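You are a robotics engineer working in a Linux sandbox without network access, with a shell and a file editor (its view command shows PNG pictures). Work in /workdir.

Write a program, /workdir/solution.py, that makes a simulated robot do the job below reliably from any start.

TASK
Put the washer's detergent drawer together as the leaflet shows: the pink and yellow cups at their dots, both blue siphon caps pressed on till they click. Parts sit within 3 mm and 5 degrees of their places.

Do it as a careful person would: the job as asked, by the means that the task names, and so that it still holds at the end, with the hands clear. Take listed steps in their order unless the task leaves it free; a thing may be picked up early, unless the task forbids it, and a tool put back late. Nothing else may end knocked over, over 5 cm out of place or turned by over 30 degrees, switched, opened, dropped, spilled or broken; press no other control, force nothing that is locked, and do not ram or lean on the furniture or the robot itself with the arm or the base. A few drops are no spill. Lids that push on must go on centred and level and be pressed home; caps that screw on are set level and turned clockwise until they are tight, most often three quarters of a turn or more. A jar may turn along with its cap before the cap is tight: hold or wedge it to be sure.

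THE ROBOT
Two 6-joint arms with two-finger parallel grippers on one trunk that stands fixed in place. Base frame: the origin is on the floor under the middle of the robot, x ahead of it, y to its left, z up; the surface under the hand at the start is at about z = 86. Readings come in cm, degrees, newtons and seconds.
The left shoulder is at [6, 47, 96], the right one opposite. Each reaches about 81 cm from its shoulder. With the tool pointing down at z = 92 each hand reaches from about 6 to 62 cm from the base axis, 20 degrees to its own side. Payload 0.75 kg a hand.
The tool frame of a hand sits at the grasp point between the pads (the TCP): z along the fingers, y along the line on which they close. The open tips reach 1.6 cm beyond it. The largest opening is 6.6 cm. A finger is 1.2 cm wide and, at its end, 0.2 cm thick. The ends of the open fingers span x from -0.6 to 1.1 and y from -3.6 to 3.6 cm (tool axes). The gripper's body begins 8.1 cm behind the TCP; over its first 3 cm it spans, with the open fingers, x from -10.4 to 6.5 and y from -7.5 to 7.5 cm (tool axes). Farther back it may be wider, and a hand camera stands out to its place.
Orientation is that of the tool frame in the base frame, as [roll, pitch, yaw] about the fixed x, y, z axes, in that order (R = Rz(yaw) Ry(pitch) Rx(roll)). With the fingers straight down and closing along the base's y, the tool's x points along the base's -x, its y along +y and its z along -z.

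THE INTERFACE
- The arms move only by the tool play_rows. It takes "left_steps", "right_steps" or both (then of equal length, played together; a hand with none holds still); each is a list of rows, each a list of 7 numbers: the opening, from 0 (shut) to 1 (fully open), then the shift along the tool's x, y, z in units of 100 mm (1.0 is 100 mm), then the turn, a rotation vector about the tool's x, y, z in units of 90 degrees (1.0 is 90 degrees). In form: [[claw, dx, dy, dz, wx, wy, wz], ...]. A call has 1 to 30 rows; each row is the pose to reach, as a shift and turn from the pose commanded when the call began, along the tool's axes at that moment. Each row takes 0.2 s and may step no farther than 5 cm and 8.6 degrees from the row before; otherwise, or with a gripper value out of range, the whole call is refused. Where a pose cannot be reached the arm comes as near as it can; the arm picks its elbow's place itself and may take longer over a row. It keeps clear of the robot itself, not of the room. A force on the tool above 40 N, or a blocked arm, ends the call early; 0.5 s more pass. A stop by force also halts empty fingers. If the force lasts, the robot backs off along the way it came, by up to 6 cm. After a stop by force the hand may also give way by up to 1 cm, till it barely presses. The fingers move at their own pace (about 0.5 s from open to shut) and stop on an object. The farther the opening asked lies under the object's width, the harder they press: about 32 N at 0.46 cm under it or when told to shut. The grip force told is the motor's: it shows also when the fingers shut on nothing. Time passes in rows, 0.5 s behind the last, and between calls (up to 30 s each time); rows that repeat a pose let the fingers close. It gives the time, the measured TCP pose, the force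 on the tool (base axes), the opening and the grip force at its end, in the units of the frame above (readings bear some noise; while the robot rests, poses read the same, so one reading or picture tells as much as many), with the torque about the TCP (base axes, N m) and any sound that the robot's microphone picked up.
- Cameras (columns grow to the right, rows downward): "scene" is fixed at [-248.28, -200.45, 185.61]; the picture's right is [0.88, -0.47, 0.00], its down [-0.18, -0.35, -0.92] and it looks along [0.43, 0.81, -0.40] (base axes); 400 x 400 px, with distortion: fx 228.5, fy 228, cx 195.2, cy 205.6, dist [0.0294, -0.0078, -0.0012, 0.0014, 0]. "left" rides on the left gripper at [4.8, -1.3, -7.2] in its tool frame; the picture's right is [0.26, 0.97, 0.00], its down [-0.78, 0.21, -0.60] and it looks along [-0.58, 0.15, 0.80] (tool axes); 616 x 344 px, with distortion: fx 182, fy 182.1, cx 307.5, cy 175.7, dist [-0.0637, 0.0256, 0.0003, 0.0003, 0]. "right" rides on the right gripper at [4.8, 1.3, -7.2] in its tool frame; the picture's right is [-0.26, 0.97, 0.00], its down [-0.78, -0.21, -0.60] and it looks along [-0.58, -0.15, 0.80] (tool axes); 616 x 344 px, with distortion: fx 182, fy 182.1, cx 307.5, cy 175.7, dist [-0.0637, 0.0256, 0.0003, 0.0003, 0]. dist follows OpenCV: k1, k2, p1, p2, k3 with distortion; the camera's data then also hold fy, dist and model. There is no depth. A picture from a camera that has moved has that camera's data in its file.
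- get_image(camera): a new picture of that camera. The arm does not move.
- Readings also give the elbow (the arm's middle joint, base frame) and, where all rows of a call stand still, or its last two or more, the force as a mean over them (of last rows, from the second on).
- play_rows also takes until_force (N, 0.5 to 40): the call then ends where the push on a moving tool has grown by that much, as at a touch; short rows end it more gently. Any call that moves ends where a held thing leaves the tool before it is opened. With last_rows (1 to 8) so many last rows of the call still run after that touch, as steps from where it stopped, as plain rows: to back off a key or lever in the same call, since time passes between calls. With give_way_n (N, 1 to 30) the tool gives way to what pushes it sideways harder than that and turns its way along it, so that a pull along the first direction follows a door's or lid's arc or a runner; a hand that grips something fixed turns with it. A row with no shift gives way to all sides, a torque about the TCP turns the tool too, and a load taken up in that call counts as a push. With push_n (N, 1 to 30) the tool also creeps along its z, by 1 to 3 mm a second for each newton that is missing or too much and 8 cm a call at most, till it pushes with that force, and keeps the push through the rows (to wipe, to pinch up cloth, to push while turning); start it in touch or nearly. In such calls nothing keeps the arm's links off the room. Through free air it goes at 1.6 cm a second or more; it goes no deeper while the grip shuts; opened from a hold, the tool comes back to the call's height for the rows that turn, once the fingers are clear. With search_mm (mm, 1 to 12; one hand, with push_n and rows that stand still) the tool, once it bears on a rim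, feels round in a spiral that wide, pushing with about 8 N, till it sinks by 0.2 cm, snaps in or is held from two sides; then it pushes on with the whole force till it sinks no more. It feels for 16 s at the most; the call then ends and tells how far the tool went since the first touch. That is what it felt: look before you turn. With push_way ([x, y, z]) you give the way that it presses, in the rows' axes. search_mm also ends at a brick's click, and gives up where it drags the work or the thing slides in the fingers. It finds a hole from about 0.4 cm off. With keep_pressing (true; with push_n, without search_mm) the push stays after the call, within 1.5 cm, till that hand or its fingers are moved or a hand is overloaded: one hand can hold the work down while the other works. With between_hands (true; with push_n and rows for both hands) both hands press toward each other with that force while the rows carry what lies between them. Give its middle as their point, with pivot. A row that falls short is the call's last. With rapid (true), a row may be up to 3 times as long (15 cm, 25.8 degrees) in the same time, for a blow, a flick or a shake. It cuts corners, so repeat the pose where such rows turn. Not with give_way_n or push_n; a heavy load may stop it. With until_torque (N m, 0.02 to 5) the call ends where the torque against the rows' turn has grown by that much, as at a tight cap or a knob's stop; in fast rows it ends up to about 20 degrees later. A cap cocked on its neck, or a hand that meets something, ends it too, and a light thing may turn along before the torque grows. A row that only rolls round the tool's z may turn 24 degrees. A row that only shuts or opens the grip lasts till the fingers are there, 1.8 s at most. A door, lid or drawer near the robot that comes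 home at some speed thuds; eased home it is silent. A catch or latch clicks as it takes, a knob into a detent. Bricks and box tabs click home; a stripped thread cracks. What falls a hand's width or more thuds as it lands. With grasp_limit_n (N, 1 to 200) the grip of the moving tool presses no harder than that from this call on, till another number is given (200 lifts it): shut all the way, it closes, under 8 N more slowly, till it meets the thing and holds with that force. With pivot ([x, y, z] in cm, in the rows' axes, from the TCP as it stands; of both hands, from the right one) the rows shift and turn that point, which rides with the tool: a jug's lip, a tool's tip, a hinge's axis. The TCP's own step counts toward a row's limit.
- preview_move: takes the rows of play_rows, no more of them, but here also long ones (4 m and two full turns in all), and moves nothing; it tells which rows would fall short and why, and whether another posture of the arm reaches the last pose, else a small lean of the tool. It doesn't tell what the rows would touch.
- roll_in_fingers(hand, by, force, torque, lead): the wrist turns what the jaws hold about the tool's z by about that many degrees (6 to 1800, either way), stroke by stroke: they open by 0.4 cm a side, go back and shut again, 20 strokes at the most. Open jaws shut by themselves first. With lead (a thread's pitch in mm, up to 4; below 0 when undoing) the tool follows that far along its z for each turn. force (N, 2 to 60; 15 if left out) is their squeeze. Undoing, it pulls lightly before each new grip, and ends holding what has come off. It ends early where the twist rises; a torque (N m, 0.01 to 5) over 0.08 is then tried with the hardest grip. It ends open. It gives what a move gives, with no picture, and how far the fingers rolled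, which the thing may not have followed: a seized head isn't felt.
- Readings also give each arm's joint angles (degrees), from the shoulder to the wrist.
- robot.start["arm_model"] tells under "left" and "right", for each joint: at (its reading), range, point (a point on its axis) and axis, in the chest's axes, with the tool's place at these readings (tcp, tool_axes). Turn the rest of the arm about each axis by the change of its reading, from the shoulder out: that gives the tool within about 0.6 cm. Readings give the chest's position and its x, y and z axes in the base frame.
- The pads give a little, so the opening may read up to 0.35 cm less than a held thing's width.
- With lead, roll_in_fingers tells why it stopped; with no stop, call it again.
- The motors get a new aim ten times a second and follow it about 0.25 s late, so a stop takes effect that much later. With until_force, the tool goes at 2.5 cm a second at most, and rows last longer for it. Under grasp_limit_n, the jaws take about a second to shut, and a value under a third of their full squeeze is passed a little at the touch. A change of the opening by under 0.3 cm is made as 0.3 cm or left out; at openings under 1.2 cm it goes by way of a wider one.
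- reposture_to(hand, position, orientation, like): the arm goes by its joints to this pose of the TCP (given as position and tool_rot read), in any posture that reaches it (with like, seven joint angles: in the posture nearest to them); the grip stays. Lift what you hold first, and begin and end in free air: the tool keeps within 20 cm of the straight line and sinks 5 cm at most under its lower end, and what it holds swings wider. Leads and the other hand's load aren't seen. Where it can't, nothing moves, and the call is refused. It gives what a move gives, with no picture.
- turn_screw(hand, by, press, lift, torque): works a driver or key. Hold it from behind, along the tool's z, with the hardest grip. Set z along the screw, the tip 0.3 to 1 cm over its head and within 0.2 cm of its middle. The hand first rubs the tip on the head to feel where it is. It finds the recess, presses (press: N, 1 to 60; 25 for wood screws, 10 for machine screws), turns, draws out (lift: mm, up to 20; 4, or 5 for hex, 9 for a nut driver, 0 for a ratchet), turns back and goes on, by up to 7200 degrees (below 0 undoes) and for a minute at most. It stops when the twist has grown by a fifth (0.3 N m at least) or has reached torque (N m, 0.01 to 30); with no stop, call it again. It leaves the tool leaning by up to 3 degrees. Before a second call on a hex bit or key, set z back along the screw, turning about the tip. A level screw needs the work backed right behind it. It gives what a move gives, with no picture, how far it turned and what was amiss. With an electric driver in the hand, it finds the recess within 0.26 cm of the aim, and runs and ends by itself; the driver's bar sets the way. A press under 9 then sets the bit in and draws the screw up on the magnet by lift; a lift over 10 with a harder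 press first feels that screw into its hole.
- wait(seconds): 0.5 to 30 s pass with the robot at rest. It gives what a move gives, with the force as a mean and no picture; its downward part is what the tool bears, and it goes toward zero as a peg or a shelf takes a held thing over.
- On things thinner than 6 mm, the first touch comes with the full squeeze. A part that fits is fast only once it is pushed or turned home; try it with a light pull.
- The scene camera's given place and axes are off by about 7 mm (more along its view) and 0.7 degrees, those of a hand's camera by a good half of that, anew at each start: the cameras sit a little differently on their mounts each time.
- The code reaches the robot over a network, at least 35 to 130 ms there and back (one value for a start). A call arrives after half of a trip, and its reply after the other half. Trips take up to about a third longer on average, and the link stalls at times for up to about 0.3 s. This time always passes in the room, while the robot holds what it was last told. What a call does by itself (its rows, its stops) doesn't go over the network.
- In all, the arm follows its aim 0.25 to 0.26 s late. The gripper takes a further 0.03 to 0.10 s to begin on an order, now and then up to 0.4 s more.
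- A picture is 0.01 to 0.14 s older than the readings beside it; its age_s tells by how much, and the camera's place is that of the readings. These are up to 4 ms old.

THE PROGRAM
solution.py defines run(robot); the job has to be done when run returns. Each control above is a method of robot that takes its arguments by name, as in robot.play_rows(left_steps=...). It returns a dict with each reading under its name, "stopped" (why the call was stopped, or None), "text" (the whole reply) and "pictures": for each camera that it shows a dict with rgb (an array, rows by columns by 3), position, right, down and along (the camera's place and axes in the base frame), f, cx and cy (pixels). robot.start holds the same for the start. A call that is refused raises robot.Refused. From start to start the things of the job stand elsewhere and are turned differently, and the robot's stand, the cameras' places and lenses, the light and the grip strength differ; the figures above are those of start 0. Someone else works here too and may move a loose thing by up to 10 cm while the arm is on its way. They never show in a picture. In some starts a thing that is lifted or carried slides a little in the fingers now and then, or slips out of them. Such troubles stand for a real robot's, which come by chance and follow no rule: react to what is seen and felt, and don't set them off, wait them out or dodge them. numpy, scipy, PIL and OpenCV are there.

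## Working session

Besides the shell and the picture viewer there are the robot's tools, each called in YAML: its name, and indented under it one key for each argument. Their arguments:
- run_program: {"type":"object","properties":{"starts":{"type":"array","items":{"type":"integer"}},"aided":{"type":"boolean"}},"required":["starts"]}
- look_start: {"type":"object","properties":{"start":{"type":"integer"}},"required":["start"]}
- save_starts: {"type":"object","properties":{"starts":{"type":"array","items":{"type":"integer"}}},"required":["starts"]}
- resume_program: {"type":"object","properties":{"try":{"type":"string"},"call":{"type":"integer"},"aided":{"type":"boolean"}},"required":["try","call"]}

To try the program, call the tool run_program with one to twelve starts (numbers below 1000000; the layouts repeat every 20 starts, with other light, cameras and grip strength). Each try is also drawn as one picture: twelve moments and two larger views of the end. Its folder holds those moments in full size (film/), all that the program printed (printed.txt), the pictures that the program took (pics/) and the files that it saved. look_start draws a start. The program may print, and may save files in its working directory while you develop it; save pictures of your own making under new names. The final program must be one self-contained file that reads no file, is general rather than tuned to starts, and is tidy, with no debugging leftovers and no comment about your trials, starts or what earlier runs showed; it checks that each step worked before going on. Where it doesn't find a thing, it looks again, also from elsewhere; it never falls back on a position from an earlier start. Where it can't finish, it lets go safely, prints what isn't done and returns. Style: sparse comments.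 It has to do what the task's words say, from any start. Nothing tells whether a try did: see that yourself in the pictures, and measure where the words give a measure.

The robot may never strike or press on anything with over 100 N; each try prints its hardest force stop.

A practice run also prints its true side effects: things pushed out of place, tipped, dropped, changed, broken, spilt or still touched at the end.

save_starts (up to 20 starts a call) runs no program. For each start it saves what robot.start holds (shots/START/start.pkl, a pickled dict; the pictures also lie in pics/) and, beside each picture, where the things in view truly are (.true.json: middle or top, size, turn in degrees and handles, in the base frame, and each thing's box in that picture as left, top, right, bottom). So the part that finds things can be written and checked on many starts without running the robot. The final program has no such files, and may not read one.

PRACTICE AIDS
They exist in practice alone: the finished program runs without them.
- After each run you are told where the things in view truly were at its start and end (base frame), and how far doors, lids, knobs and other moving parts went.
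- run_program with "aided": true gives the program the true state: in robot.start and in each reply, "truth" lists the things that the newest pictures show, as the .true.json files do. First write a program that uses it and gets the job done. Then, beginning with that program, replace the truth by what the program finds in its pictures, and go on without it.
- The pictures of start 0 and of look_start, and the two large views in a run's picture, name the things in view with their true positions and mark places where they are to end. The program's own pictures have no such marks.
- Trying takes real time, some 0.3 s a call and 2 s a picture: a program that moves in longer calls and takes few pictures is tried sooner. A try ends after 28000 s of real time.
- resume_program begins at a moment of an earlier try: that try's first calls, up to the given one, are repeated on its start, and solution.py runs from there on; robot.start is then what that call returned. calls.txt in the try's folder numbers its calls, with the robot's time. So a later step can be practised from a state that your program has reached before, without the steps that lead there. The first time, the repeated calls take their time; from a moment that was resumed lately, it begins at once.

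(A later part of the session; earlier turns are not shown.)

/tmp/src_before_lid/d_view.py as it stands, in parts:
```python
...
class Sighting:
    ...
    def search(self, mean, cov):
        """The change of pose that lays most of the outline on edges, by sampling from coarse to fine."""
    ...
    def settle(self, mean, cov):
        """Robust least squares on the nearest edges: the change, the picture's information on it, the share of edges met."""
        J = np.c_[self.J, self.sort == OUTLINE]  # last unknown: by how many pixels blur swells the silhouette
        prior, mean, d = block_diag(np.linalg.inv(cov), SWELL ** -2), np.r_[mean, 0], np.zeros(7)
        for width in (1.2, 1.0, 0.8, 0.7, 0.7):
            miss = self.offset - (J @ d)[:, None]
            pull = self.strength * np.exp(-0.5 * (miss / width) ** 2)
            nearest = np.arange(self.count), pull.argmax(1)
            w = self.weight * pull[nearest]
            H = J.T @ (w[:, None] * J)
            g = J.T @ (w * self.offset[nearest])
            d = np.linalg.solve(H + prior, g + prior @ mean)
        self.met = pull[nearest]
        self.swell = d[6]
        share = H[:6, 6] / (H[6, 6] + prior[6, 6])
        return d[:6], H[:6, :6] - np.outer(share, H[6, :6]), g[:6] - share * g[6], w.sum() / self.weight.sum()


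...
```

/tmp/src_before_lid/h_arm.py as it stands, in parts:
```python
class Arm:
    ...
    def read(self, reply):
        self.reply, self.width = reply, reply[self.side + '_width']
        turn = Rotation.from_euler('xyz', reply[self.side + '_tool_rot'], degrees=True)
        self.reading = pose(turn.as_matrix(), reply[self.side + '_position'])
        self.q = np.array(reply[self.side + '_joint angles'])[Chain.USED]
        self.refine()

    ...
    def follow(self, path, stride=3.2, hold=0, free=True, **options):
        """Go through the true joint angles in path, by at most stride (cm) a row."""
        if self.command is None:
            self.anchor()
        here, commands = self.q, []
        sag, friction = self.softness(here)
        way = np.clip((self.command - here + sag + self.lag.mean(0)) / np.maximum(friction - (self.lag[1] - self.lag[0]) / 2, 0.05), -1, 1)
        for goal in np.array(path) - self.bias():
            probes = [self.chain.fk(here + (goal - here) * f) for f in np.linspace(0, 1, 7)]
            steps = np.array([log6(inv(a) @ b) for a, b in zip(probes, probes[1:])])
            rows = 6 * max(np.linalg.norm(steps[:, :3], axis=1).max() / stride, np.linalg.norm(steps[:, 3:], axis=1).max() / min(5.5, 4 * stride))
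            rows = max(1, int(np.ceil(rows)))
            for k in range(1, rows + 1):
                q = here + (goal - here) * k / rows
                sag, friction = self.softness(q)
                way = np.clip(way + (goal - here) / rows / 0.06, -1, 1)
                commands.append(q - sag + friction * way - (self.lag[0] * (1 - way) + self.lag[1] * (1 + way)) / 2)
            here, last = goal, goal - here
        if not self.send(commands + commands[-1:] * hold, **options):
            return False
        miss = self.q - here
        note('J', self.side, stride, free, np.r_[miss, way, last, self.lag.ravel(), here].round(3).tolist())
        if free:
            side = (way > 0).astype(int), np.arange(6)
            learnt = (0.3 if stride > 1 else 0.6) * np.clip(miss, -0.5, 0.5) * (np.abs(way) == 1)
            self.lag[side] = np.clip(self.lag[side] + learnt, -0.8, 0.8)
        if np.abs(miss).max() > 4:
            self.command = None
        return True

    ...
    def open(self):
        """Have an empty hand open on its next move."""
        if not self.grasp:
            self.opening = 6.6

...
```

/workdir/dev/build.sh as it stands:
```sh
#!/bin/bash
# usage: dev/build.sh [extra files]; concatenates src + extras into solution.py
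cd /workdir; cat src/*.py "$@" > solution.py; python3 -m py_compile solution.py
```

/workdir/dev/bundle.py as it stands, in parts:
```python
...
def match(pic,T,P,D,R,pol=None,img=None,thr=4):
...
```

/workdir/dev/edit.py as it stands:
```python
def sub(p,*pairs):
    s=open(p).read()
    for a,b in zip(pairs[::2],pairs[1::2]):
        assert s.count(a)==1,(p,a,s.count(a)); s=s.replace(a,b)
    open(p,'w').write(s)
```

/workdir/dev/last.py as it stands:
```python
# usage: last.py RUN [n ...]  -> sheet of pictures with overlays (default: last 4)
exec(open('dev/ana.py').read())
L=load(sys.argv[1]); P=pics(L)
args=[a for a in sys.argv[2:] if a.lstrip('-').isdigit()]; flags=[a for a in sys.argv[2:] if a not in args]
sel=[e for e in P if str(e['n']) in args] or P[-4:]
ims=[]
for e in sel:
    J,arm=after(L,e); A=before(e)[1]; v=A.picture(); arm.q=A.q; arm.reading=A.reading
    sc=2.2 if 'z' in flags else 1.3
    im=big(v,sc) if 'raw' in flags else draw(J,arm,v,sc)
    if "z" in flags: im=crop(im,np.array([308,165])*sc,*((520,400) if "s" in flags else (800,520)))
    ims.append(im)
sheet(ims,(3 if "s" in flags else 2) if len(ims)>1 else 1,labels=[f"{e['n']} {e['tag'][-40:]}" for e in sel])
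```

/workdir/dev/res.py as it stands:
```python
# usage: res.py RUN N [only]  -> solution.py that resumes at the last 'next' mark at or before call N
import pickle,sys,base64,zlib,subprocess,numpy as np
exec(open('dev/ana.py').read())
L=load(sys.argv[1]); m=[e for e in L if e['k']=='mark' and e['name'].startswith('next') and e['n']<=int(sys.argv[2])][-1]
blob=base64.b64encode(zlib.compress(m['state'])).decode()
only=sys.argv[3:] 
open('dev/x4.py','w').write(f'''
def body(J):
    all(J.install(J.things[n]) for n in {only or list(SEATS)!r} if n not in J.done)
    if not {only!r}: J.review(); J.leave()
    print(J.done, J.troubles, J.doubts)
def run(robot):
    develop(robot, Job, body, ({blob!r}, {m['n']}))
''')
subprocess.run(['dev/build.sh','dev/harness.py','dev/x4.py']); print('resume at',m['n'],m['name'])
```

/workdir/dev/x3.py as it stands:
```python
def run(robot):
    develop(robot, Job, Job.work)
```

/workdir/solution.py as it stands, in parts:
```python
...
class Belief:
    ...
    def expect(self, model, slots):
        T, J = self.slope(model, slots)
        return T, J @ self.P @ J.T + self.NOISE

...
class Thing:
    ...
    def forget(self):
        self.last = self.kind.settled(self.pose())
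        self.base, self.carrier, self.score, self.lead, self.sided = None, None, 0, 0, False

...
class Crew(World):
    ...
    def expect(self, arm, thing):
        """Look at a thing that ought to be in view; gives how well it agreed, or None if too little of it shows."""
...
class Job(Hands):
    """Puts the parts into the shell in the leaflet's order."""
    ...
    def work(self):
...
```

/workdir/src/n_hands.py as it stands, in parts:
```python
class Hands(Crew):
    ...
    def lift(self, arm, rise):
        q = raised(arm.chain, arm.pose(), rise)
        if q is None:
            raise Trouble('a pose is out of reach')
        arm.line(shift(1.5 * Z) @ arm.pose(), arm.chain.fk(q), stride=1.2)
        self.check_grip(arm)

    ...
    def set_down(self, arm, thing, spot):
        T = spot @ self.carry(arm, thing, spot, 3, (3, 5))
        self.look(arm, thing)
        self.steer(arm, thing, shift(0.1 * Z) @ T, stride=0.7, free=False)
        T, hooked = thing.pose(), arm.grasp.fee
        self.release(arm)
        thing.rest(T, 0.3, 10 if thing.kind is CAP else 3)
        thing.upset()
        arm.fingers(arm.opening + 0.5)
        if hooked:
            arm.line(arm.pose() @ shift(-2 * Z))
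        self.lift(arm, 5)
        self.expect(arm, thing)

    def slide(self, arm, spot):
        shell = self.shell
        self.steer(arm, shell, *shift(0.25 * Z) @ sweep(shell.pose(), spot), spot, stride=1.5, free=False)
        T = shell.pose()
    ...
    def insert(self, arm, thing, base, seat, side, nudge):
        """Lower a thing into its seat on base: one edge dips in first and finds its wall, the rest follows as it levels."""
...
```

resume_program:
  try: "029_start80"
  call: 392
  aided: true

```text
start 80: the program ran to its end; ended at 984 s after 134 calls; force stops 0; side effects: none; picture: runs/031_start80/film.png
truly, at the start (base frame, cm): detergent drawer shell middle [48.5, 22.5, 88.6], turned 88.0 degrees; softener cup middle [34.9, 24.5, 87.7], turned 176.0 degrees; bleach cup middle [33.2, 16.6, 87.7], turned -88.0 degrees; liquid gate middle [36.2, -11.6, 89.4], turned -114.0 degrees; strainer plate middle [34.4, -15.8, 89.4], turned -114.0 degrees; cup cover middle [52.3, -8.6, 87.2], turned -95.0 degrees; front panel middle [44.2, -10.3, 89.5], turned 2.0 degrees; siphon cap middle [32.1, 9.7, 86.9], turned -28.0 degrees; siphon cap middle [36.7, -0.5, 86.9], turned -27.0 degrees; drying block middle [35.3, -13.7, 86.8], turned -114.0 degrees; thermometer button middle [60.0, 26.2, 87.9], slid to -0.0 (shut 0.0, open 0.4); bath thermometer middle [60.0, 30.6, 86.8], turned -90.0 degrees; denture middle [63.8, 12.2, 86.7], turned -75.0 degrees; detergent drawer leaflet middle [43.4, -43.7, 99.3], turned -90.0 degrees; water jug middle [63.6, 45.2, 94.0], turned -150.0 degrees; brush head middle [73.8, 20.0, 107.5], turned to -0.0 degrees (shut 0.0, open 360.0)
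truly, at the end (base frame, cm): detergent drawer shell middle [31.3, 5.5, 88.6], turned 93.0 degrees; softener cup middle [28.7, -0.8, 88.1], turned 93.0 degrees; bleach cup middle [28.4, 6.2, 88.1], turned -87.0 degrees; liquid gate middle [34.4, 4.1, 89.4], turned -87.0 degrees; strainer plate middle [28.0, 14.7, 89.3], turned -87.0 degrees; cup cover middle [28.6, 2.7, 91.7], turned -87.0 degrees; front panel middle [32.0, -6.2, 89.5], turned 93.0 degrees; siphon cap middle [28.7, -0.8, 89.0], turned 53.0 degrees; siphon cap middle [28.4, 6.2, 89.0], turned 152.0 degrees; detergent drawer leaflet middle [43.4, -43.7, 99.3], turned -90.0 degrees; drying block middle [35.3, -13.7, 86.8], turned -113.0 degrees
truly, parts that move: thermometer button slides from 0 (shut) to 4 (open) mm: -0 at the start, -0 to -0 on the way, -0 at the end; brush head turns from 0 (shut) to 360 (open) degrees: -0 at the start, -0 to -0 on the way, -0 at the end; top middle right bench drawer slides from 0 (shut) to 368 (open) mm: 0 at the start, 0 to 0 on the way, 0 at the end; top right bench drawer slides from 0 (shut) to 368 (open) mm: 0 at the start, 0 to 0 on the way, 0 at the end; toothbrush button slides from 0 (shut) to 4 (open) mm: -0 at the start, -0 to -0 on the way, -0 at the end
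['pink', 'yellow', 'cap 1', 'cap 2', 'cover', 'gate', 'strainer', 'panel'] ['the pink slipped out', 'the yellow is not where it was', 'the cap 2 slipped out', 'the cover slipped out', 'the gate is not where it was', 'the grip on the gate missed', 'the grip on the gate missed', 'the gate is not where it was', 'no way to handle the gate'] {}
```

```bash
cd /workdir && grep -E "TROUBLE|PLAN|SITS|REVIEW|GO gate|width" runs/031_start80/notes.txt | cut -c1-120 | tail -24; python dev/res.py 029_start77 232
```

```text
[395] SITS gate 0.70 [ 0.69  0.02  0.1   0.83 84.54  0.68] 0.01
[399] SITS gate 0.49 [ 0.79  0.02  0.08  0.62 81.85 -0.06] 0.01
[403] SITS gate 0.67 [ 0.61 -0.05  0.35  1.62 84.15  1.4 ] 0.06
[403] PLAN gate gate 12.17 left 90 1.40 [30.56 23.27]
[414] width 1.33 1.40 15.80
[425] PLAN gate gate 10.66 left 45 2.80 None
[432] width 2.73 2.80 15.50
[440] GO gate [ 5.7 -1.   1. ] miss [ 0.2  -0.29 -0.18] [-0.57 -0.5  -0.28] F 0.60
[442] GO gate [ 5.7 -1.   1. ] miss [ 0.08 -0.25 -0.08] [-0.25 -0.15  0.01] F -0.40
[444] GO gate [ 5.7 -1.   1. ] miss [-0.01  0.01 -0.09] [0.23 0.07 0.18] F 0.10
[446] GO gate [ 4.87 -1.    1.  ] miss [ 0.03 -0.05 -0.02] [0.04 0.15 0.36] F 0.50
[448] GO gate [3.97 0.9  0.  ] miss [-0.05  0.05 -0.03] [-0.25 -0.05  0.56] F 0.70
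[450] GO gate [3.25 0.   0.  ] miss [-0.04 -0.08  0.07] [ 0.47  0.54 -0.03] F 1.80
[452] GO gate [1.8 0.  0. ] miss [ 0.01 -0.13  0.05] [0.09 0.14 0.64] F 1.30
[454] GO gate [0 0 0] miss [-0.48 -0.46 -0.08] [-1.16  1.6   2.04] F 5.50
[460] SITS gate 0.81 [ 0.05  0.17 -0.16  0.54  0.21  0.2 ] 0.79
[460] PLAN strainer strainer 5.38 right 35 2.80 None
[469] width 2.69 2.80 15.80
[492] SITS strainer 0.65 [-0.01 -0.04 -0.12  0.3   1.87 -0.33] 0.63
[492] PLAN panel panel 0.26 right 5 1.40 None
[500] width 1.36 1.40 27.70
[519] SITS panel 0.57 [ 0.13 -0.06  0.35 -1.37 -2.36 -0.45] 0.51
[523] SITS panel 0.64 [ 0.1   0.08  0.19 -0.3  -0.37  0.3 ] 0.63
[525] REVIEW cover 0.59 gate 0.61 strainer None panel 0.65
resume at 232 next gate
```

resume_program:
  try: "029_start77"
  call: 232
  aided: true

```text
start 77: the program ran to its end; ended at 601 s after 126 calls; force stops 0; side effects: none; picture: runs/032_start77/film.png
truly, at the start (base frame, cm): detergent drawer shell middle [44.8, 10.9, 88.6], turned -92.0 degrees; softener cup middle [37.8, 29.6, 87.7], turned 121.0 degrees; bleach cup middle [31.7, 14.1, 87.7], turned -71.0 degrees; liquid gate middle [29.9, -12.8, 89.4], turned -88.0 degrees; strainer plate middle [30.1, -17.4, 89.4], turned -88.0 degrees; cup cover middle [45.7, -12.5, 87.2], turned -90.0 degrees; front panel middle [38.5, -13.2, 89.5], turned 0.0 degrees; siphon cap middle [25.7, 5.1, 86.9], turned -179.0 degrees; siphon cap middle [31.1, -3.8, 86.9], turned 127.0 degrees; drying block middle [30.0, -15.1, 86.8], turned -88.0 degrees; battery tester middle [57.0, -1.0, 87.9], turned -90.0 degrees; detergent drawer leaflet middle [37.9, -43.4, 99.3], turned -86.0 degrees; denture middle [58.8, 12.2, 86.7], turned -75.0 degrees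; bath thermometer middle [55.0, 30.6, 86.8], turned -90.0 degrees; top middle right bench drawer middle [44.0, 8.4, 71.1], slid to 0.0 (shut 0.0, open 36.8); wet hairbrush middle [56.0, -30.1, 87.6], turned -84.0 degrees
truly, at the end (base frame, cm): detergent drawer shell middle [31.9, 9.7, 88.6], turned 90.0 degrees; softener cup middle [29.0, 3.5, 88.1], turned -90.0 degrees; bleach cup middle [29.0, 10.5, 88.1], turned 90.0 degrees; liquid gate middle [34.9, 8.1, 89.4], turned -90.0 degrees; strainer plate middle [29.1, 19.0, 89.3], turned -90.0 degrees; cup cover middle [29.0, 7.0, 91.7], turned -90.0 degrees; front panel middle [31.8, -2.1, 89.5], turned 90.0 degrees; siphon cap middle [29.0, 10.5, 89.0], turned 179.0 degrees; siphon cap middle [29.0, 3.5, 89.0], turned 64.0 degrees; detergent drawer leaflet middle [37.9, -43.4, 99.3], turned -86.0 degrees; drying block middle [30.0, -15.2, 86.8], turned -88.0 degrees; water jug middle [58.6, 45.2, 94.0], turned -150.0 degrees; bath thermometer middle [55.0, 30.6, 86.8], turned -90.0 degrees; wet hairbrush middle [56.0, -30.1, 87.6], turned -84.0 degrees
truly, parts that move: top middle right bench drawer slides from 0 (shut) to 368 (open) mm: 0 at the start, 0 to 0 on the way, 0 at the end; top middle left bench drawer slides from 0 (shut) to 368 (open) mm: 0 at the start, 0 to 0 on the way, 0 at the end; brush head turns from 0 (shut) to 360 (open) degrees: -0 at the start, -0 to -0 on the way, -0 at the end; toothbrush button slides from 0 (shut) to 4 (open) mm: -0 at the start, -0 to -0 on the way, -0 at the end; top right bench drawer slides from 0 (shut) to 368 (open) mm: 0 at the start, 0 to 0 on the way, 0 at the end; thermometer button slides from 0 (shut) to 4 (open) mm: -0 at the start, -0 to -0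 on the way, -0 at the end
['pink', 'yellow', 'cap 1', 'cap 2', 'cover', 'gate', 'strainer', 'panel'] ['the cap 2 is not where it was'] {}
```

```bash
cd /workdir && export OMP_NUM_THREADS=1; grep -E "GO gate|REVIEW|SITS" runs/032_start77/notes.txt | cut -c1-110 | head -14; python dev/last.py 028_start73 242 274 278 281 286 290 z s
```

```text
[249] GO gate [ 5.7 -1.   1. ] miss [-0.04  0.14 -0.04] [ 0.47 -0.08  0.1 ] F -1.50
[251] GO gate [ 5.7 -1.   1. ] miss [0.04 0.03 0.07] [ 0.02 -0.17  0.04] F -0.70
[253] GO gate [ 4.87 -1.    1.  ] miss [0.04 0.18 0.08] [0.23 0.03 0.08] F 0.80
[255] GO gate [3.97 0.9  0.  ] miss [ 0.11 -0.18  0.23] [ 0.11 -0.11  0.34] F 1.60
[257] GO gate [3.25 0.   0.  ] miss [-0.11  0.05  0.14] [-0.04 -0.13  0.59] F 1.40
[259] GO gate [1.8 0.  0. ] miss [-0.16  0.05  0.12] [ 0.06 -0.1   0.29] F 0.70
[261] GO gate [0 0 0] miss [-0.15  0.08  0.08] [ 0.37 -3.39  0.15] F 1.00
[266] SITS gate 0.59 [-0.18  0.16 -0.03  1.49  2.54 -0.72] 0.42
[302] SITS strainer 0.58 [-0.03 -0.28 -0.23 -3.24  0.9   0.53] 0.45
[348] SITS panel 0.60 [ 0.19  0.08  0.37  0.06 -2.22 -0.02] 0.59
[351] SITS panel 0.69 [ 0.3   0.04  0.12  0.96 -3.11 -0.01] 0.63
[356] REVIEW cover 0.65 gate 0.71 strainer 0.55 panel 0.65
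```

View /workdir/dev/v.png

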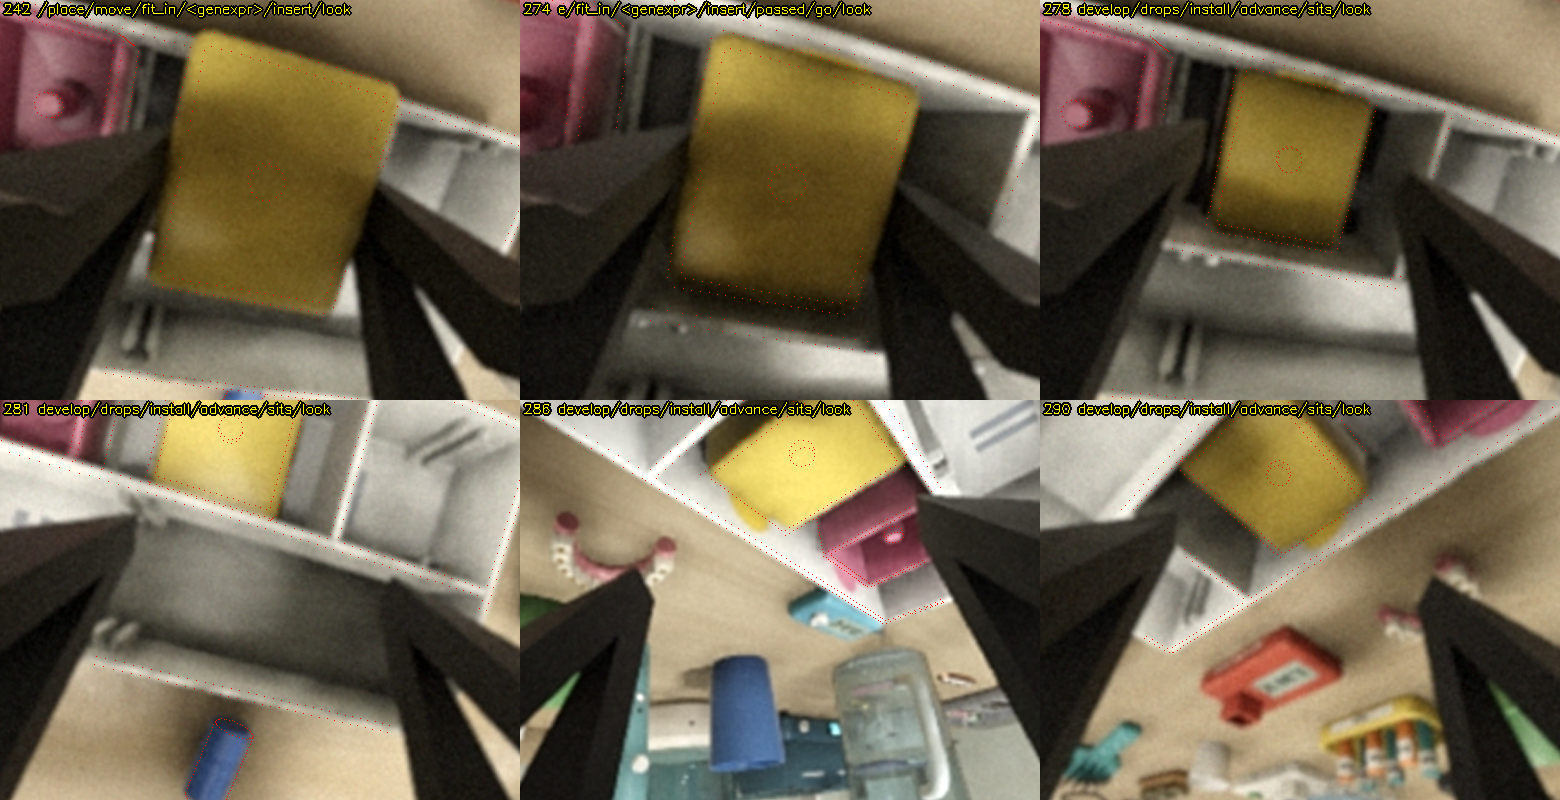

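```bash
cd /workdir && cat > /tmp/e.py <<'E'
import sys; sys.path.insert(0,'dev')
from edit import sub
sub('src/n_hands.py','''        self.lift(arm, 5)
        self.expect(arm, thing)
''','''        self.lift(arm, 5)
        if hooked:
            thing.forget()
        else:
            self.expect(arm, thing)
''')
sub('src/h_arm.py','here, last = goal, goal - here','here = goal',"np.r_[miss, way, last, self.lag.ravel(), here]","np.r_[miss, way, way, self.lag.ravel(), here]")
sub('src/d_view.py','        self.swell = d[6]\n','')
E
python3 /tmp/e.py; cat > dev/final.py <<'E'
# builds the clean solution.py (or the file named) from src
import glob,re,sys,ast
out=(sys.argv+['solution.py'])[1]
text=''.join(open(f).read() for f in sorted(glob.glob('/workdir/src/*.py')))
text=''.join(l for l in text.splitlines(True) if not re.match(r'\s*(thing\.fallen and )?(note|mark)\(',l))
text+='\n\ndef run(robot):\n    Job(robot).work()\n'
assert not re.search(r'\b(note|mark)\(',text)
open(out,'w').write(text); tree=ast.parse(text)
for f in ast.walk(tree):
    if isinstance(f,ast.FunctionDef):
        N=[n for n in ast.walk(f) if isinstance(n,ast.Name)]
        u={n.id for n in N if isinstance(n.ctx,ast.Store)}|{a.arg for a in f.args.args}
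        u-={n.id for n in N if isinstance(n.ctx,ast.Load)}|{'_','self'}
        if u: print('unused in',f.name,u)
names=[n.name for n in ast.walk(tree) if isinstance(n,(ast.FunctionDef,ast.ClassDef))]+[a.asname or a.name for n in tree.body if isinstance(n,(ast.Import,ast.ImportFrom)) for a in n.names]+[t.id for n in tree.body if isinstance(n,ast.Assign) for g in n.targets for t in ast.walk(g) if isinstance(t,ast.Name)]
print('once:',[n for n in set(names) if len(re.findall(r'\b'+n+r'\b',text))<2])
print(len(text.splitlines()),'lines, longest',max(map(len,text.splitlines())))
E
python dev/final.py /tmp/final.py; sed -n 1,20p src/a_math.py; dev/build.sh dev/harness.py dev/x3.py
```

```text
unused in outline {'eye'}
once: []
1959 lines, longest 153
from collections import namedtuple
from contextlib import suppress
from copy import copy
from functools import lru_cache
from itertools import chain as chain_of, islice

import numpy as np
import cv2
from scipy.linalg import block_diag
from scipy.spatial.transform import Rotation

X, Y, Z = np.eye(3)
RNG = np.random.default_rng(0)


def unit(v):
    v = np.asarray(v, float)
    return v / (np.linalg.norm(v, axis=-1, keepdims=True) + 1e-12)
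```

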